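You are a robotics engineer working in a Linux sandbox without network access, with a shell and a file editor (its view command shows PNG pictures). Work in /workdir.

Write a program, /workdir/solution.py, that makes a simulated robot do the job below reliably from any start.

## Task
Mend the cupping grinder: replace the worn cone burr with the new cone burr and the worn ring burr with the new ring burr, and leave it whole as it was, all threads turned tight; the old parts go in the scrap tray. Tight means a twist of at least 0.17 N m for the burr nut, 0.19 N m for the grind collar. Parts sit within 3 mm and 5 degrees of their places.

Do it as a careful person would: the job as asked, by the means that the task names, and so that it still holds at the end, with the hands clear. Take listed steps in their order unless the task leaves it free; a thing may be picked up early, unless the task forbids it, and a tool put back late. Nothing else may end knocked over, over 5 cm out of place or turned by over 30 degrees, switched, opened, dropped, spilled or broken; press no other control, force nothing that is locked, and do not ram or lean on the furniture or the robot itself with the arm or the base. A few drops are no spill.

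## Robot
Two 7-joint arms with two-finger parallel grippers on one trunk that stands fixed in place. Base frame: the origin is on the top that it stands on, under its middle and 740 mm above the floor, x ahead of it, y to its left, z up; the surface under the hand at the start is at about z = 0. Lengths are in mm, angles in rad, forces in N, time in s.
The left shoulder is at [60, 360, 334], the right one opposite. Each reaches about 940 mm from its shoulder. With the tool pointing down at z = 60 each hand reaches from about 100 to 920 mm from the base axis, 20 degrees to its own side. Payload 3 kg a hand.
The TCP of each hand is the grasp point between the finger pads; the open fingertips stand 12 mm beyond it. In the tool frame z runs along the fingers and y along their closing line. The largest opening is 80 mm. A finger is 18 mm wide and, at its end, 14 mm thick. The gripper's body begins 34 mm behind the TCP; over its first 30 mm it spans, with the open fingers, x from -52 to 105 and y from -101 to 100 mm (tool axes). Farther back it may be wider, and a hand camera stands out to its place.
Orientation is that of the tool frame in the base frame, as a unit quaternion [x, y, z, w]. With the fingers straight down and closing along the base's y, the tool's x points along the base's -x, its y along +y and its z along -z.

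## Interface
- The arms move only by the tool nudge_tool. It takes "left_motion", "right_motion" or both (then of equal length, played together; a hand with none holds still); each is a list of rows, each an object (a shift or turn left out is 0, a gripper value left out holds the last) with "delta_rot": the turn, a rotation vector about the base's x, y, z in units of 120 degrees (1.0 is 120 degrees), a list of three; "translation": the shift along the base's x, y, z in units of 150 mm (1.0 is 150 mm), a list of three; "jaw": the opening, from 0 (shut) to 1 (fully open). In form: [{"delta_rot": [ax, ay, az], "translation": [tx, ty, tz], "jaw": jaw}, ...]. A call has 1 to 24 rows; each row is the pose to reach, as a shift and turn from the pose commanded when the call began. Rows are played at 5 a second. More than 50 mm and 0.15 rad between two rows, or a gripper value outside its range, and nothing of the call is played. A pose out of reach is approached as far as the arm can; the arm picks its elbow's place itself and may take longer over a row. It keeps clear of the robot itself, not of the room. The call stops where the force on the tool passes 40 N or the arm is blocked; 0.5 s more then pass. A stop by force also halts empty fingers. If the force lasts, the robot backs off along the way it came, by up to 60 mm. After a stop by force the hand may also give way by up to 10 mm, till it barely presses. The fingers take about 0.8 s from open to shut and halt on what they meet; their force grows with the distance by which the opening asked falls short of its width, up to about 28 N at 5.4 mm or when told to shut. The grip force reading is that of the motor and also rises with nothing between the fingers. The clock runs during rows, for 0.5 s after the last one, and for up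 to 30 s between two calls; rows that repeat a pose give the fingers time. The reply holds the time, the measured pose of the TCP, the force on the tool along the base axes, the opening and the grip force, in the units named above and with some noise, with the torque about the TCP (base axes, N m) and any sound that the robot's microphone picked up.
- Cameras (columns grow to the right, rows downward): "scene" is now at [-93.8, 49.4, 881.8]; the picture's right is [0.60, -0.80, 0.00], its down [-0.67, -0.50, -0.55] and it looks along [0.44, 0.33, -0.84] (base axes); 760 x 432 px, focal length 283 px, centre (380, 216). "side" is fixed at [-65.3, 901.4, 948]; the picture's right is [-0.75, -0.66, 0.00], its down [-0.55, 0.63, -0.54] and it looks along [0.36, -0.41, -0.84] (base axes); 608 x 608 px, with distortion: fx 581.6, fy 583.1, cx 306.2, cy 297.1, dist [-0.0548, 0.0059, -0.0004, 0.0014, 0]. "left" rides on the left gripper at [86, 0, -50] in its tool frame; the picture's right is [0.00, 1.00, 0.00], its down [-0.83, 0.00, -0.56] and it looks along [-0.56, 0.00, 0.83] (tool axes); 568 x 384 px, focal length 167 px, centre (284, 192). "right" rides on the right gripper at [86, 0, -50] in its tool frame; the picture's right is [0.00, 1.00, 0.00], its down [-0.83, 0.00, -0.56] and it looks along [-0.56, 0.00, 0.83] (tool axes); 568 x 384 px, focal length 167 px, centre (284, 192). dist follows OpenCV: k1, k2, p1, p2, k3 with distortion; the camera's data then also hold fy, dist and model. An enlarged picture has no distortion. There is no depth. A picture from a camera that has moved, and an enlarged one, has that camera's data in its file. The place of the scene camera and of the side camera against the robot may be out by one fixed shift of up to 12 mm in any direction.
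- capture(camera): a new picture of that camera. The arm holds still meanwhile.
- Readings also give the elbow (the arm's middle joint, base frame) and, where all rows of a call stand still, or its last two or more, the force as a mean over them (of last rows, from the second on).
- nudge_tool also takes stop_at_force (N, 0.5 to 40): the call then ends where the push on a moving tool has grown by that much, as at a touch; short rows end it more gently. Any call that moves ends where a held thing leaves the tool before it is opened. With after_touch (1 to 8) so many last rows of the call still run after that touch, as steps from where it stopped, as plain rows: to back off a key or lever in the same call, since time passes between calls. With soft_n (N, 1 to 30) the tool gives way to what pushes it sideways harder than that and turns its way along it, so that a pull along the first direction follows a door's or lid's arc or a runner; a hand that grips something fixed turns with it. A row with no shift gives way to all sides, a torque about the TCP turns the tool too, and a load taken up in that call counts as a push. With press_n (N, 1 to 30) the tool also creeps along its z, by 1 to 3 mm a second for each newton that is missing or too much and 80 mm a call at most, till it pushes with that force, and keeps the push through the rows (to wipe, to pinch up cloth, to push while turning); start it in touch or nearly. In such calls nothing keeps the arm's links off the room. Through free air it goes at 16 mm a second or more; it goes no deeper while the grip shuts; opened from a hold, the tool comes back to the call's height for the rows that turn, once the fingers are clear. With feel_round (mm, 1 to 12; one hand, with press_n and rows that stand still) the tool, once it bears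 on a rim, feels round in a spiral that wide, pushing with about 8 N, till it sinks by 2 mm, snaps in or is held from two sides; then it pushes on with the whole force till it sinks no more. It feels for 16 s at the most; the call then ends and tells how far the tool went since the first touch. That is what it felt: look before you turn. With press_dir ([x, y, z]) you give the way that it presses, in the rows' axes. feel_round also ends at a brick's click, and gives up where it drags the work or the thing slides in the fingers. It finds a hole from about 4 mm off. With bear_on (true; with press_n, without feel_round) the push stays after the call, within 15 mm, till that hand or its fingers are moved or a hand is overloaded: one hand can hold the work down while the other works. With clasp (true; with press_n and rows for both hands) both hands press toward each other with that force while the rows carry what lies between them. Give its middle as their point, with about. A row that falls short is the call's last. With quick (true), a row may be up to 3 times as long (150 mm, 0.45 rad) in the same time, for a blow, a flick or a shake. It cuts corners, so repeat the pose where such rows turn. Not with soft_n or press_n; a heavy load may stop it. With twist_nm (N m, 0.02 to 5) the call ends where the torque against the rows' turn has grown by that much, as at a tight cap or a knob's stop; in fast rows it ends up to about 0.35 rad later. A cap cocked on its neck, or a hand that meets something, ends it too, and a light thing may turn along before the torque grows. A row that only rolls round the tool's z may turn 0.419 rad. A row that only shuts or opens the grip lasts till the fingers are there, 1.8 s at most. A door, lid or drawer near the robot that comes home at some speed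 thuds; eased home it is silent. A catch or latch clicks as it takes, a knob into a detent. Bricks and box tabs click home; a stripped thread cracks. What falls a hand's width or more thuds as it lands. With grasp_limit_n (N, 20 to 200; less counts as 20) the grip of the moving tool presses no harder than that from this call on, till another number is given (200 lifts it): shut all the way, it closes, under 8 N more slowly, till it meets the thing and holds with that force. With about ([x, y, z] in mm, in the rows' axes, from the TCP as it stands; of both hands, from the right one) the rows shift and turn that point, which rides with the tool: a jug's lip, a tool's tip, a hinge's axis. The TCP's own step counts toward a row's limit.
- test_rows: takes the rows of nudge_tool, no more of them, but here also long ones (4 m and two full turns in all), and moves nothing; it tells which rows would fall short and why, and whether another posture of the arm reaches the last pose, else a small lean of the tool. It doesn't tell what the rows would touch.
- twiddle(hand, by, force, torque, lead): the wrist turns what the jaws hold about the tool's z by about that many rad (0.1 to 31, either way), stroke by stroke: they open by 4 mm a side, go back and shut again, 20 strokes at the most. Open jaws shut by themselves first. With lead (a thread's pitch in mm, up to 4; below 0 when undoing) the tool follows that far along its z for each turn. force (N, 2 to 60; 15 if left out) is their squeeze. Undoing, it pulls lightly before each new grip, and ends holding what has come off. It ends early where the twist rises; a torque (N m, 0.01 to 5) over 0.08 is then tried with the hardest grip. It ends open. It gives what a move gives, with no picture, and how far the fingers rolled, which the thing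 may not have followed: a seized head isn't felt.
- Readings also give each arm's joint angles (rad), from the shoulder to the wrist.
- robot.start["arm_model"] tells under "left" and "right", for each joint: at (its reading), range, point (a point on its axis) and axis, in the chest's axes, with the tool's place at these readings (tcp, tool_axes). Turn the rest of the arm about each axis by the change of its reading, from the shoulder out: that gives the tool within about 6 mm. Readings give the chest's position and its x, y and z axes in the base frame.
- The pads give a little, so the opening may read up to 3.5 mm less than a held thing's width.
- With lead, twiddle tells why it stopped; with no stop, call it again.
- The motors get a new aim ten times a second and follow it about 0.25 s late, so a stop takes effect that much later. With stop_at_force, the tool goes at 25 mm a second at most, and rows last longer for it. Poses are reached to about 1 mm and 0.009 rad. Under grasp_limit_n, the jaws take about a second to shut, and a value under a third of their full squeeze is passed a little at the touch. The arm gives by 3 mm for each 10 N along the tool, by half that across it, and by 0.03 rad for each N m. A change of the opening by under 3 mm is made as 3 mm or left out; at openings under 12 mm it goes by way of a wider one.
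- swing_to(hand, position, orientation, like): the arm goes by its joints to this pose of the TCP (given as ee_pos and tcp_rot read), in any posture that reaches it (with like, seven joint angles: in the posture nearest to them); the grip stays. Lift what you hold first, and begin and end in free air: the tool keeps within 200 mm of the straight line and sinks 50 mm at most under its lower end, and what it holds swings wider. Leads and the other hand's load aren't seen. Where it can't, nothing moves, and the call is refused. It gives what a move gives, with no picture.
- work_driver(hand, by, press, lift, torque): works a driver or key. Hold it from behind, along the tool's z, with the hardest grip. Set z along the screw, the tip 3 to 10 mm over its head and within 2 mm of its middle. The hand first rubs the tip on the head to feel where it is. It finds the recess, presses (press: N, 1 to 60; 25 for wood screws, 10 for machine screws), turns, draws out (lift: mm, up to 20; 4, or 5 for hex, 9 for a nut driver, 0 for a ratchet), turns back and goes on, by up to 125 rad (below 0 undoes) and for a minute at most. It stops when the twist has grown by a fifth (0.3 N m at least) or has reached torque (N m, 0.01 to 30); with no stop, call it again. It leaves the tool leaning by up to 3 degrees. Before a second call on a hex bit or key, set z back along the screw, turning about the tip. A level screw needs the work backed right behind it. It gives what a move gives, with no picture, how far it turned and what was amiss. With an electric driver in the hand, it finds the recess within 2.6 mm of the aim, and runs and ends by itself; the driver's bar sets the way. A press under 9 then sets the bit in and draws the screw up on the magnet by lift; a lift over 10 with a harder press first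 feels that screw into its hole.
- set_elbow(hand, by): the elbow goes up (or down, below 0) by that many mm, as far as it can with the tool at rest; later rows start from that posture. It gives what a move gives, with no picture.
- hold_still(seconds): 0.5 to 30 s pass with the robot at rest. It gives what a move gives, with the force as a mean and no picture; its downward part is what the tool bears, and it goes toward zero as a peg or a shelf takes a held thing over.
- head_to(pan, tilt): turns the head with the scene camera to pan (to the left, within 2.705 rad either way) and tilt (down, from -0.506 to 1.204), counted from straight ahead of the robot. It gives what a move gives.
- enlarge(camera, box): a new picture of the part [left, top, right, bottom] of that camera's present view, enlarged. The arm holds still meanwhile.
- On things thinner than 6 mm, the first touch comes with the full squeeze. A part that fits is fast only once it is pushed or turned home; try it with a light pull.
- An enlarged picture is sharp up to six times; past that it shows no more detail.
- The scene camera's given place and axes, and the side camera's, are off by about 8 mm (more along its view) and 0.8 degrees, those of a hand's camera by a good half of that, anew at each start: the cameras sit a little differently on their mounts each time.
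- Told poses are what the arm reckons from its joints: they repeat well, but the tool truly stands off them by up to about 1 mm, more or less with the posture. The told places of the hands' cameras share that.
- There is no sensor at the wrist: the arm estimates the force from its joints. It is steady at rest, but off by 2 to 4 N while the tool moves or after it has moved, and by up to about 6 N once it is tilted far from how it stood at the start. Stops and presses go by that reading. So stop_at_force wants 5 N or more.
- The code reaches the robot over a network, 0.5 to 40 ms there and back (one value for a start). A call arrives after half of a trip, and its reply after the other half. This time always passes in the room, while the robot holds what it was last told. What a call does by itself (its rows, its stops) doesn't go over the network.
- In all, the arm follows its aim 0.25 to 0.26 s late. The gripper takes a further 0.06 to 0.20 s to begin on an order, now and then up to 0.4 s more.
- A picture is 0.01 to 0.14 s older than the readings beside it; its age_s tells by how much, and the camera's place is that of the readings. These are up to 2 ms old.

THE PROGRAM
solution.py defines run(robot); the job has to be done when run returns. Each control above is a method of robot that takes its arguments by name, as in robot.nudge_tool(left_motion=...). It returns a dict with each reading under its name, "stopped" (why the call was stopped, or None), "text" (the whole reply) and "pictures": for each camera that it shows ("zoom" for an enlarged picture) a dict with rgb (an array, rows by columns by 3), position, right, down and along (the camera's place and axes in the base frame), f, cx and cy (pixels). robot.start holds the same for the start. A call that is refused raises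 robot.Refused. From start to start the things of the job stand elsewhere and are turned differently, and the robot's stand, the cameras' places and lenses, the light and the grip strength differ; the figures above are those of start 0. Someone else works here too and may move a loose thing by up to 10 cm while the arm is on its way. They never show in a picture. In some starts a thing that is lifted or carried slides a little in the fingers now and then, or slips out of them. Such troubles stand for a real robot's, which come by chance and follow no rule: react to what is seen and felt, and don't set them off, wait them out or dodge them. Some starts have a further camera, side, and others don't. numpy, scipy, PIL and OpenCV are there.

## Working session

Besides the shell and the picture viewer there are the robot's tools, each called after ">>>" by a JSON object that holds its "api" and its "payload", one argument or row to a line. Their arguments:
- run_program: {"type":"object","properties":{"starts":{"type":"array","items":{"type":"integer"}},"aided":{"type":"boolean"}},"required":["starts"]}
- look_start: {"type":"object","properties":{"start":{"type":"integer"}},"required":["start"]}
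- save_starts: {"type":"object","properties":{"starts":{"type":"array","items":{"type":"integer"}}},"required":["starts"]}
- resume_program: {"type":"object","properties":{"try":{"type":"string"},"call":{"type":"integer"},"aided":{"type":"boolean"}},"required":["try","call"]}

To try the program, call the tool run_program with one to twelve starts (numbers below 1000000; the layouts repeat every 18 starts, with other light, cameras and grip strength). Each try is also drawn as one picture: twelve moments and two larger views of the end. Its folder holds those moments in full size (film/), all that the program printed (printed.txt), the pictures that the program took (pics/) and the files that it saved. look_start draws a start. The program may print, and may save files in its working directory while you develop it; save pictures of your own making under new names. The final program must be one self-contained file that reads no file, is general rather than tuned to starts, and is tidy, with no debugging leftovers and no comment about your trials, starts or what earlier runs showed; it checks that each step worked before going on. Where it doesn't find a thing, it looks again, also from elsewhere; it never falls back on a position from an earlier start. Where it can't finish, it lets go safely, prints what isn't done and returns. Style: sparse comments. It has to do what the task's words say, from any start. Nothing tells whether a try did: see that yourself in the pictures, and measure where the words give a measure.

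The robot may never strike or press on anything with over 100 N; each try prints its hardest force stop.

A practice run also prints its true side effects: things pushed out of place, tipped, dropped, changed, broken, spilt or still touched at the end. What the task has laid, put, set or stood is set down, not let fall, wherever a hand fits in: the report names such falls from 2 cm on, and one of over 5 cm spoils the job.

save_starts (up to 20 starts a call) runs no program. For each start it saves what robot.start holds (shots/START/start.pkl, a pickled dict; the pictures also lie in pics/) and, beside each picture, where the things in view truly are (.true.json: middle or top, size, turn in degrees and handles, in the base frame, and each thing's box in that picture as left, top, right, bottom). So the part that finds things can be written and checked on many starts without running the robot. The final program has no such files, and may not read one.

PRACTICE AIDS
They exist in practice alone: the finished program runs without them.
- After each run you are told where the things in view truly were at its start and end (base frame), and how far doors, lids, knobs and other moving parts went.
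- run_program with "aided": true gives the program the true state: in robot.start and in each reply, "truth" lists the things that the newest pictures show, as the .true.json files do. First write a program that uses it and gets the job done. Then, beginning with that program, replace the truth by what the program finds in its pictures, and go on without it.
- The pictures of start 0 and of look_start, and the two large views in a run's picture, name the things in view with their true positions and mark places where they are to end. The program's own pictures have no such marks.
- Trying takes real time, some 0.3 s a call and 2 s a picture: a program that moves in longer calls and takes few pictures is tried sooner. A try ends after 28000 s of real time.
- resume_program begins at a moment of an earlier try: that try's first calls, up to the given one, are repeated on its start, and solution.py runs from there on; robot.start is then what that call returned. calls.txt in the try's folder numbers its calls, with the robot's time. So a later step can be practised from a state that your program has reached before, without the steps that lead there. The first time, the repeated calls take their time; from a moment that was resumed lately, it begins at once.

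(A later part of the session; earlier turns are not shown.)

View /tmp/sheet_053_start810017.png

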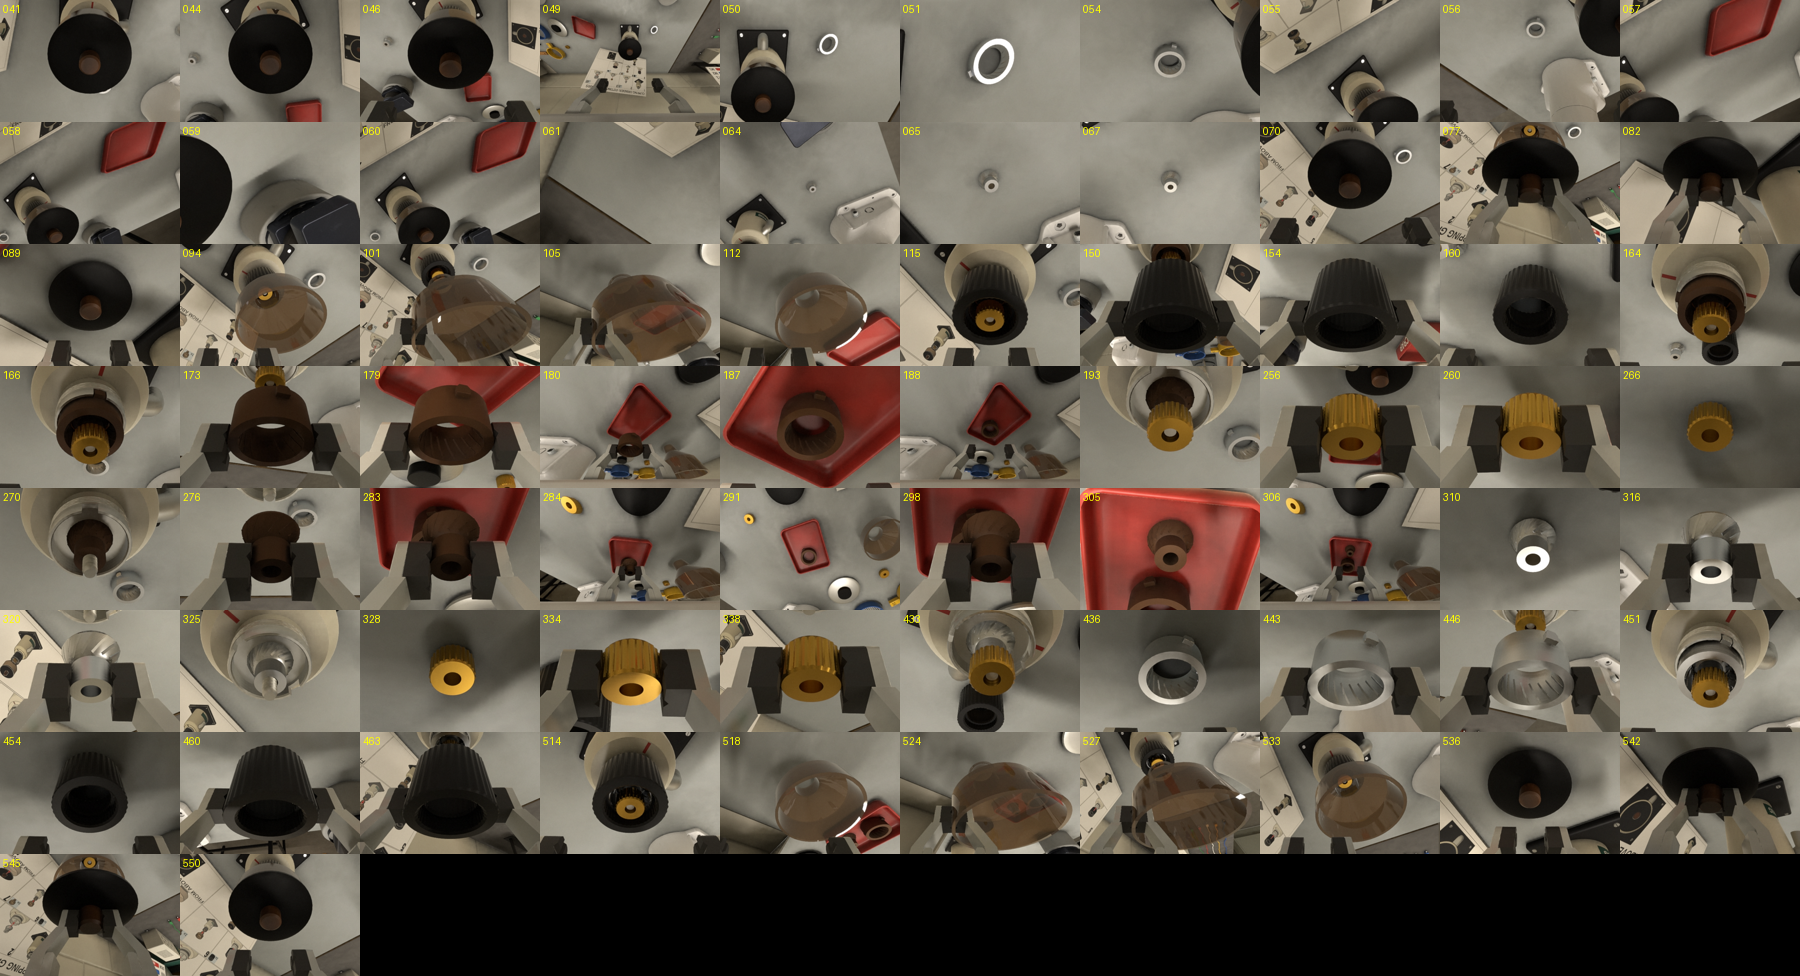

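View /tmp/sheet_053_start810016.png

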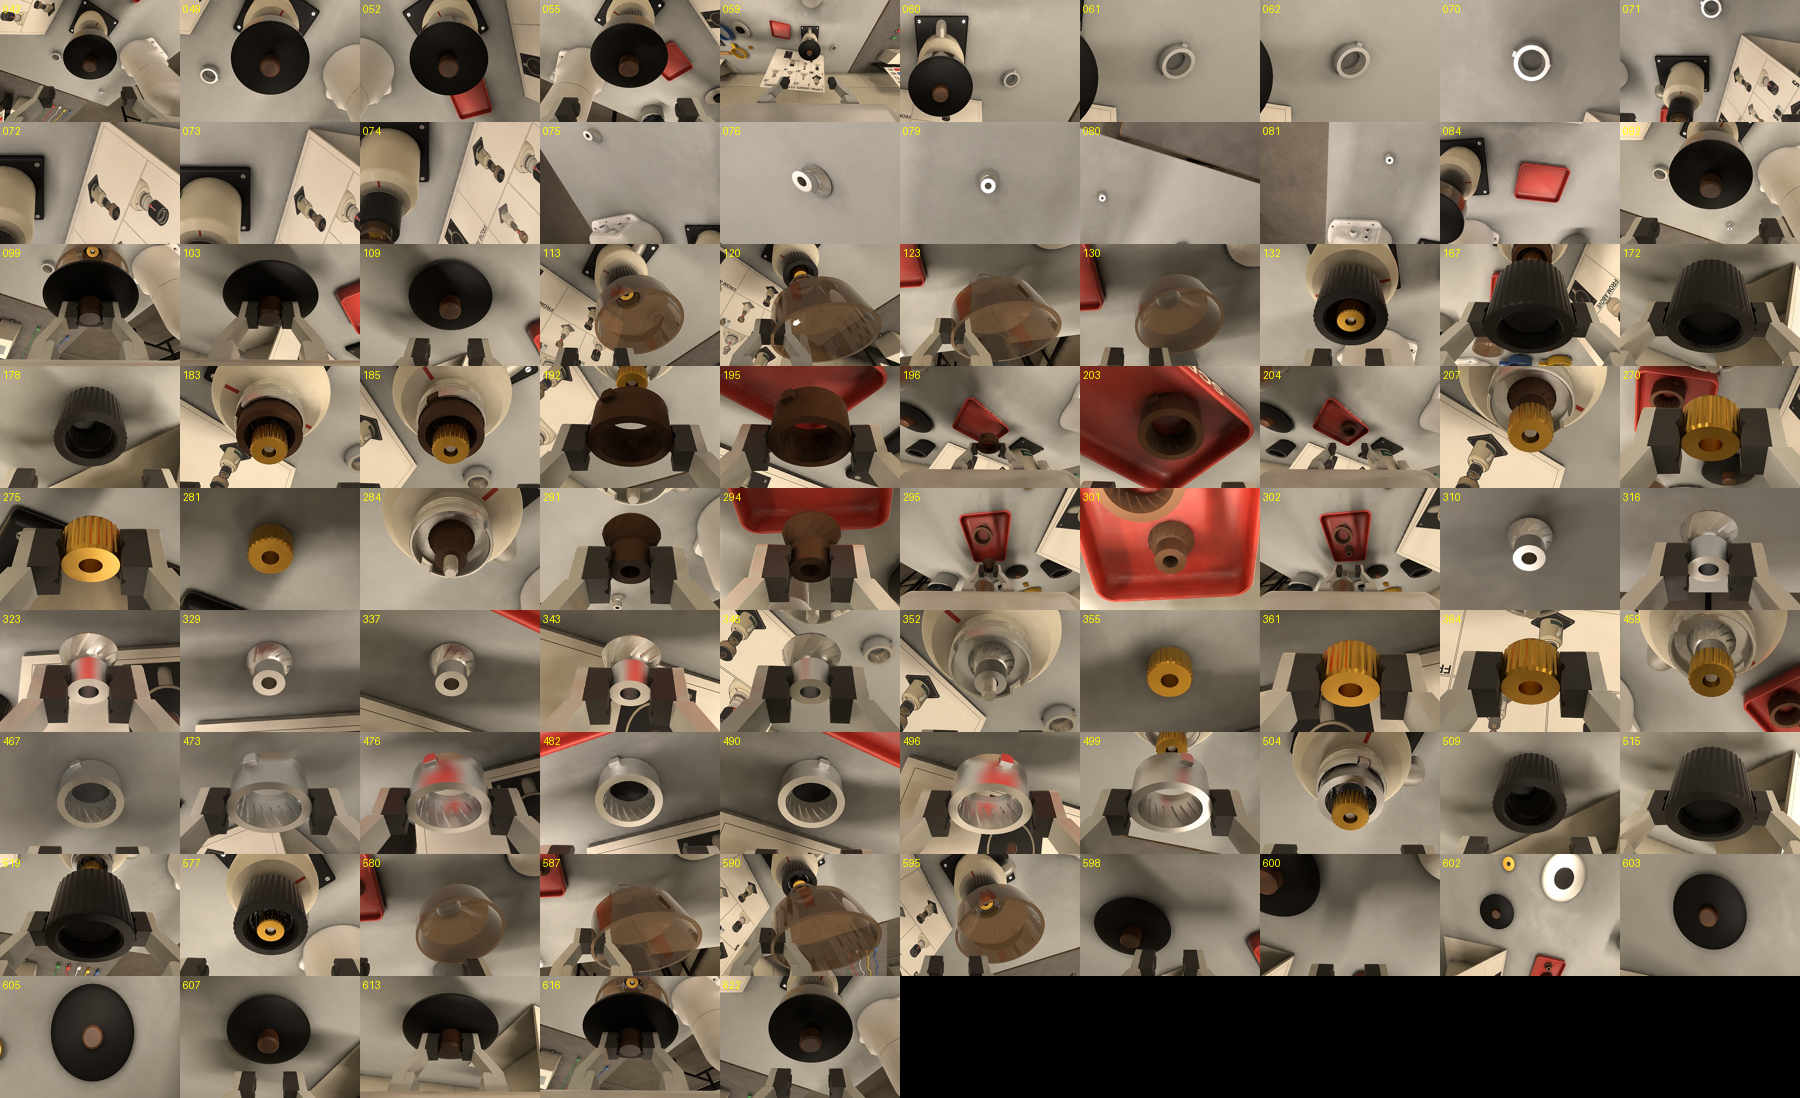

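View /tmp/sheet_053_start810013.png

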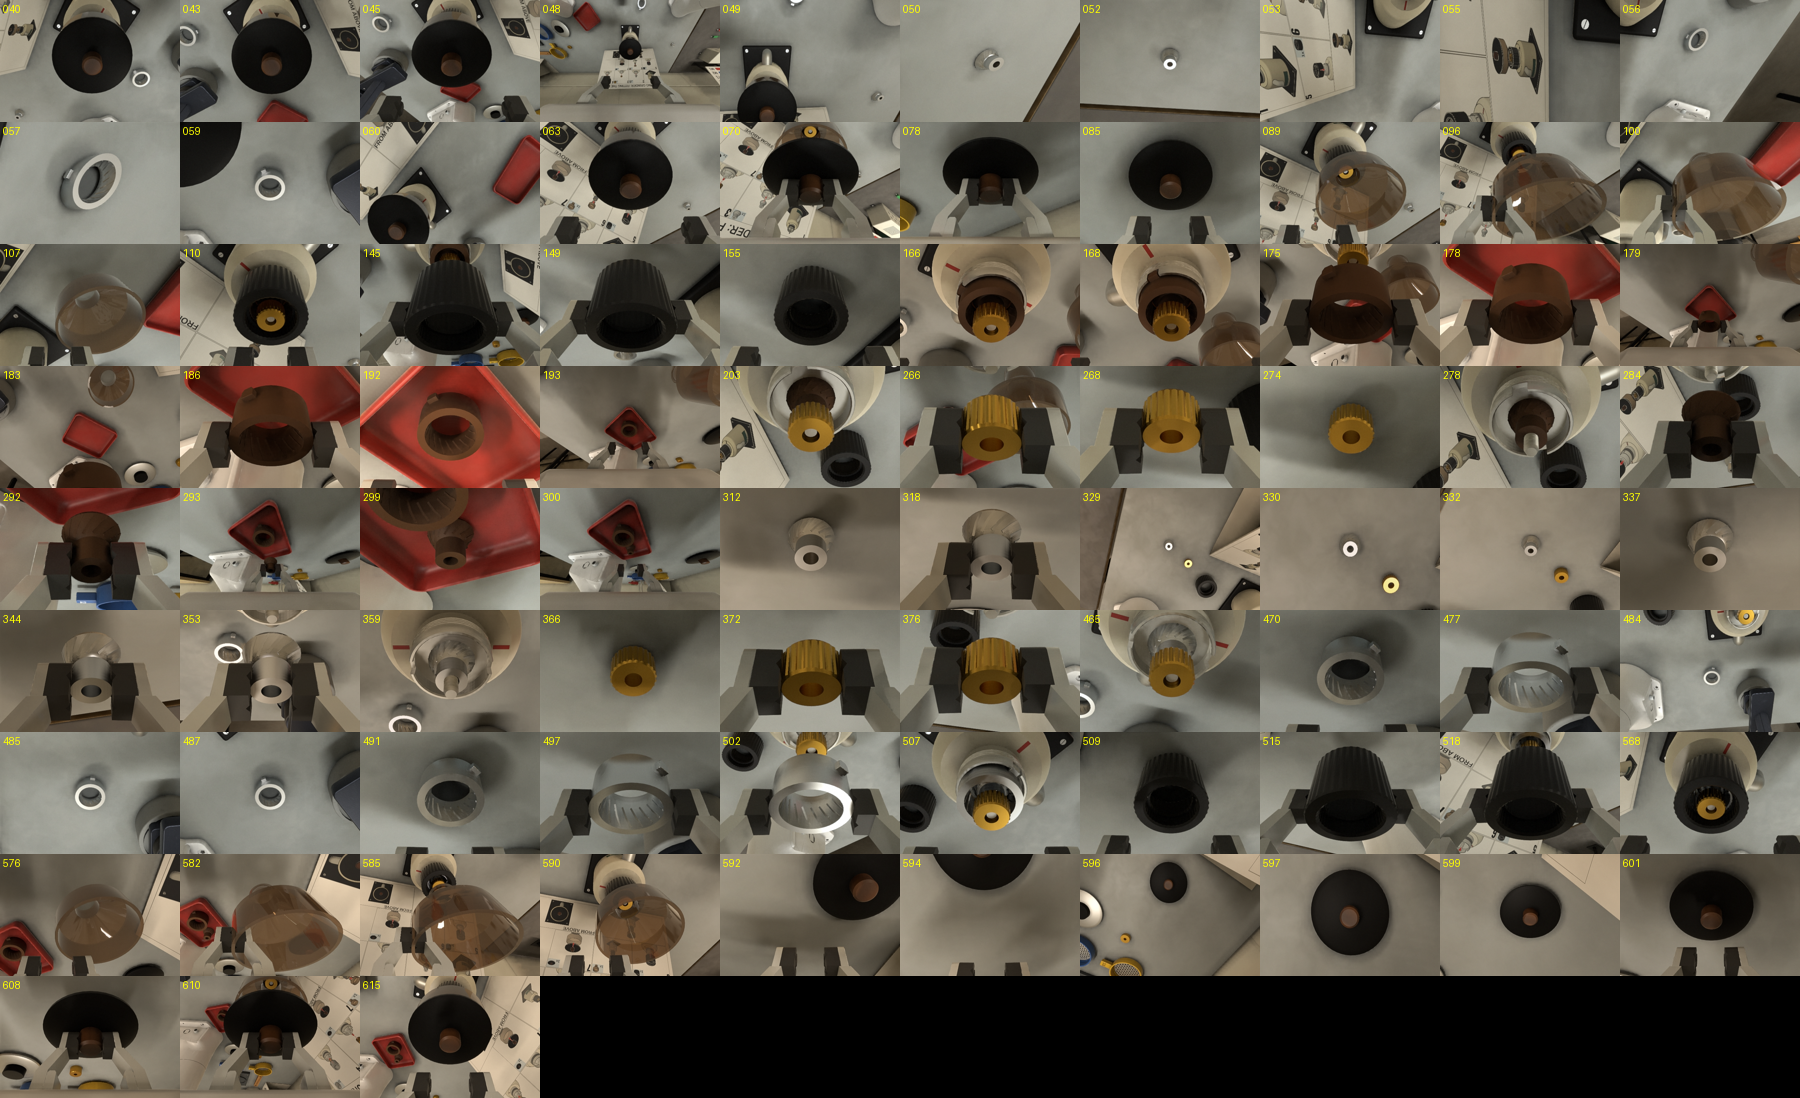

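View /tmp/sheet_052_start810009.png

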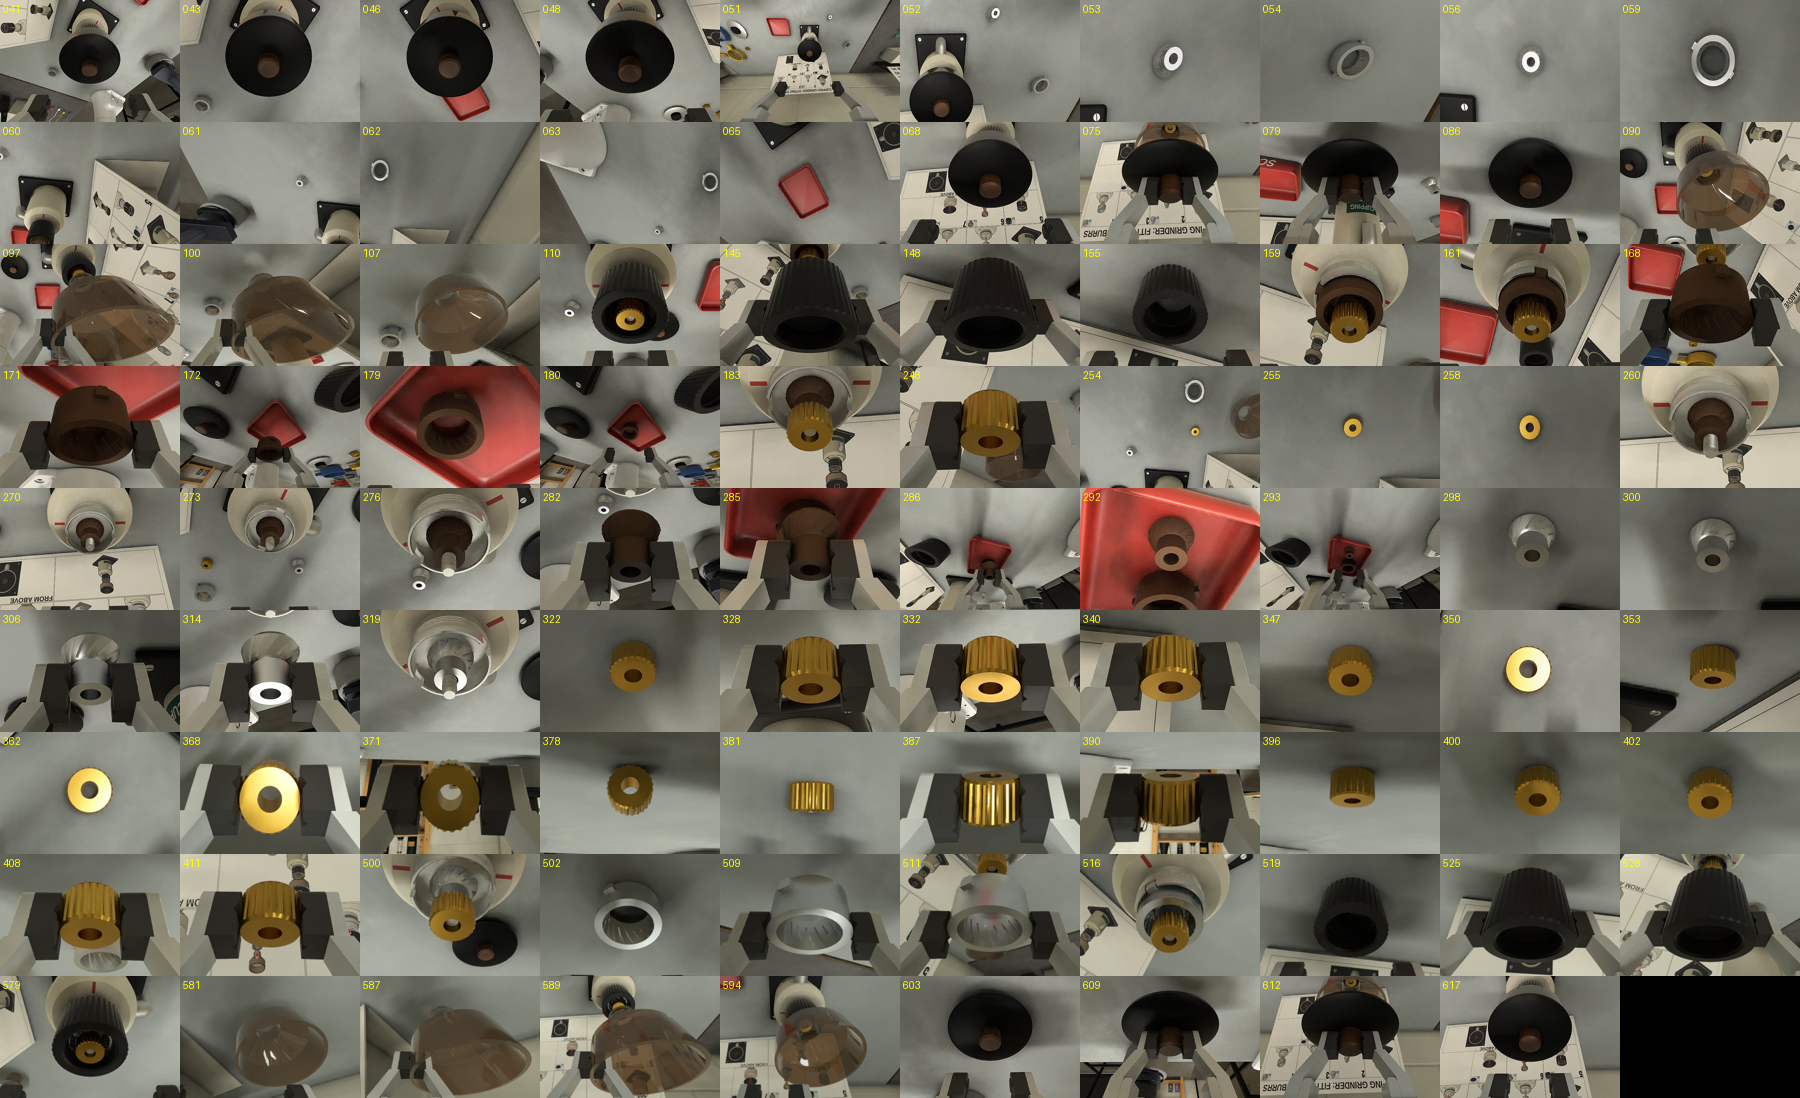

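View /tmp/sheet_052_start810011.png

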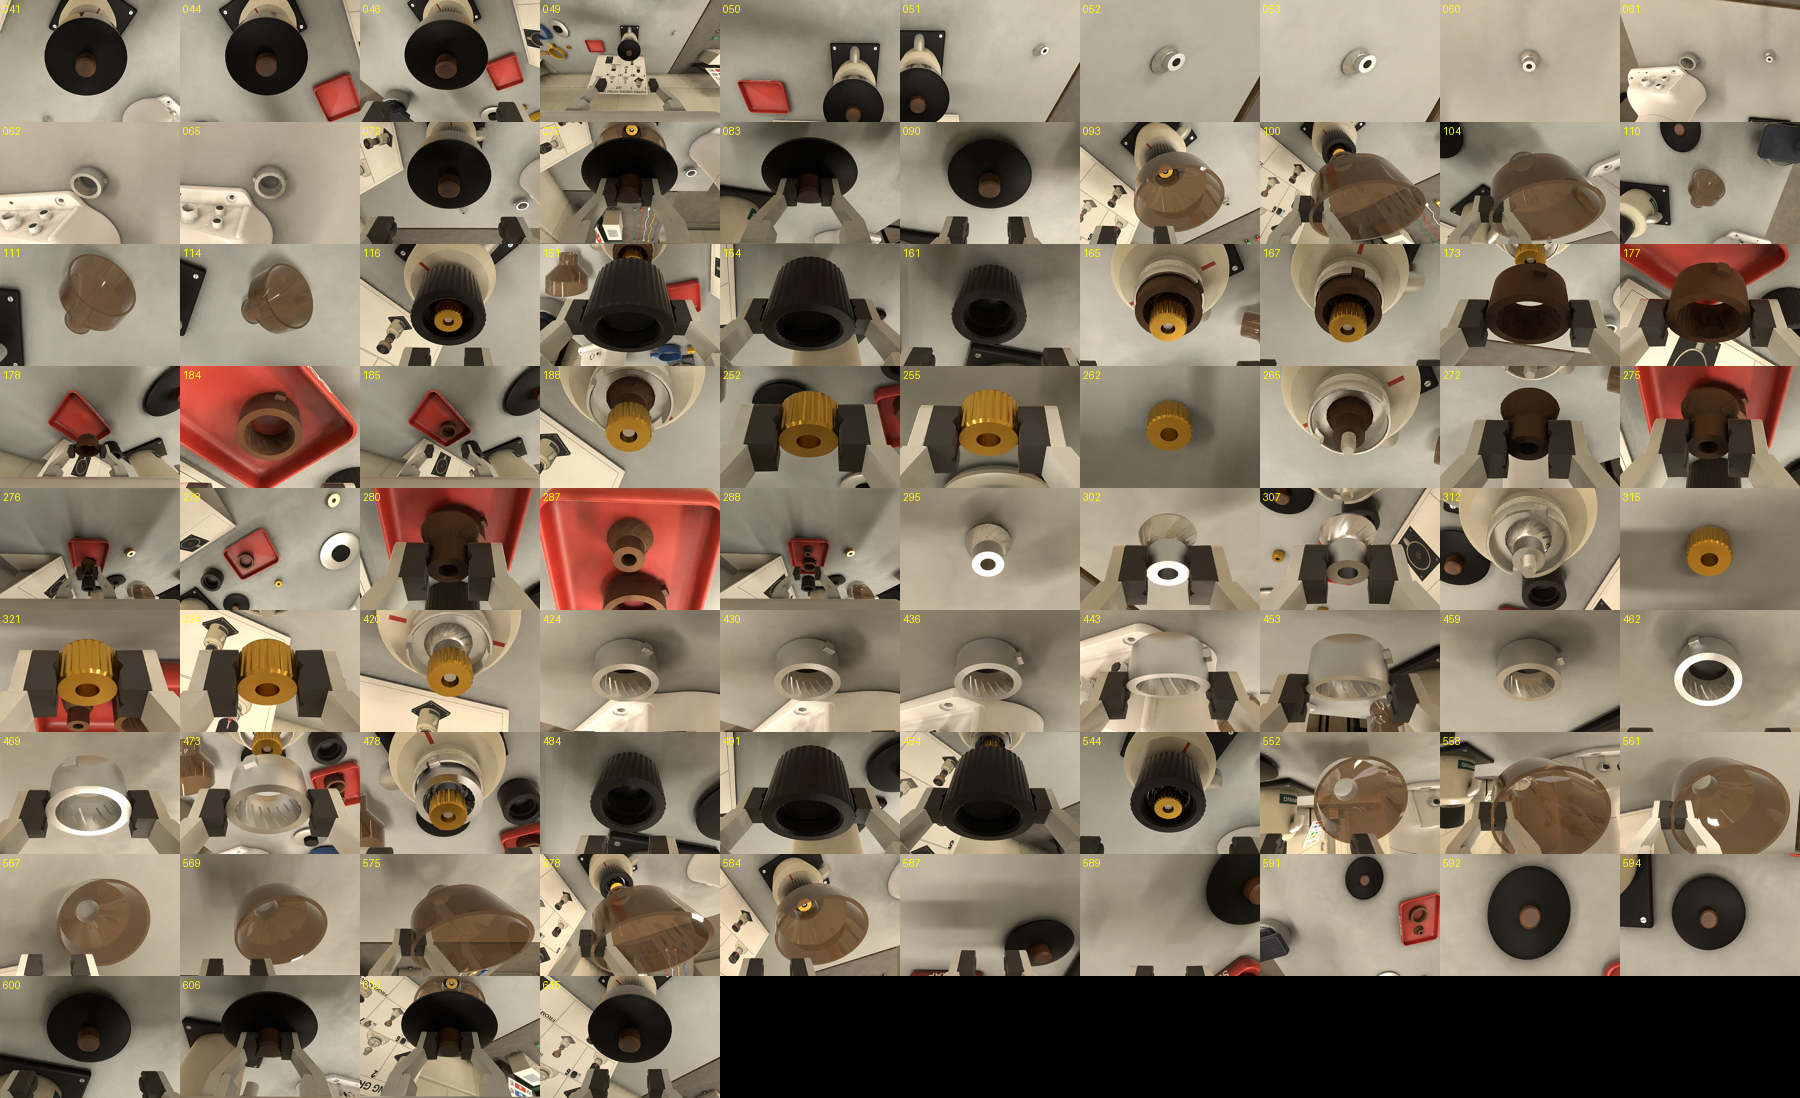

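```bash
cd /workdir; python3 - <<'E'
from PIL import Image, ImageDraw
import glob,os
rs=[f'052_start8100{k:02d}' for k in (0,1,2,3,4,5,6,7,8,10)]+[f'053_start8100{k}' for k in (12,14,15)]
for r in rs:
    fs=sorted(glob.glob(f'runs/{r}/pics/*_zoom.png'))
    fs=[f for f in fs if int(os.path.basename(f)[:3])>=58]
    W,H=150,102; C=11
    R=(len(fs)+C-1)//C
    im=Image.new('RGB',(W*C,H*R))
    for i,f in enumerate(fs):
        p=Image.open(f).convert('RGB'); p.thumbnail((W,H))
        ImageDraw.Draw(p).text((3,3),os.path.basename(f)[:3],fill=(255,255,0))
        im.paste(p,((i%C)*W,(i//C)*H))
    im.save(f'/tmp/s_{r[-6:]}.png')
E
```

```text
(no output)
```

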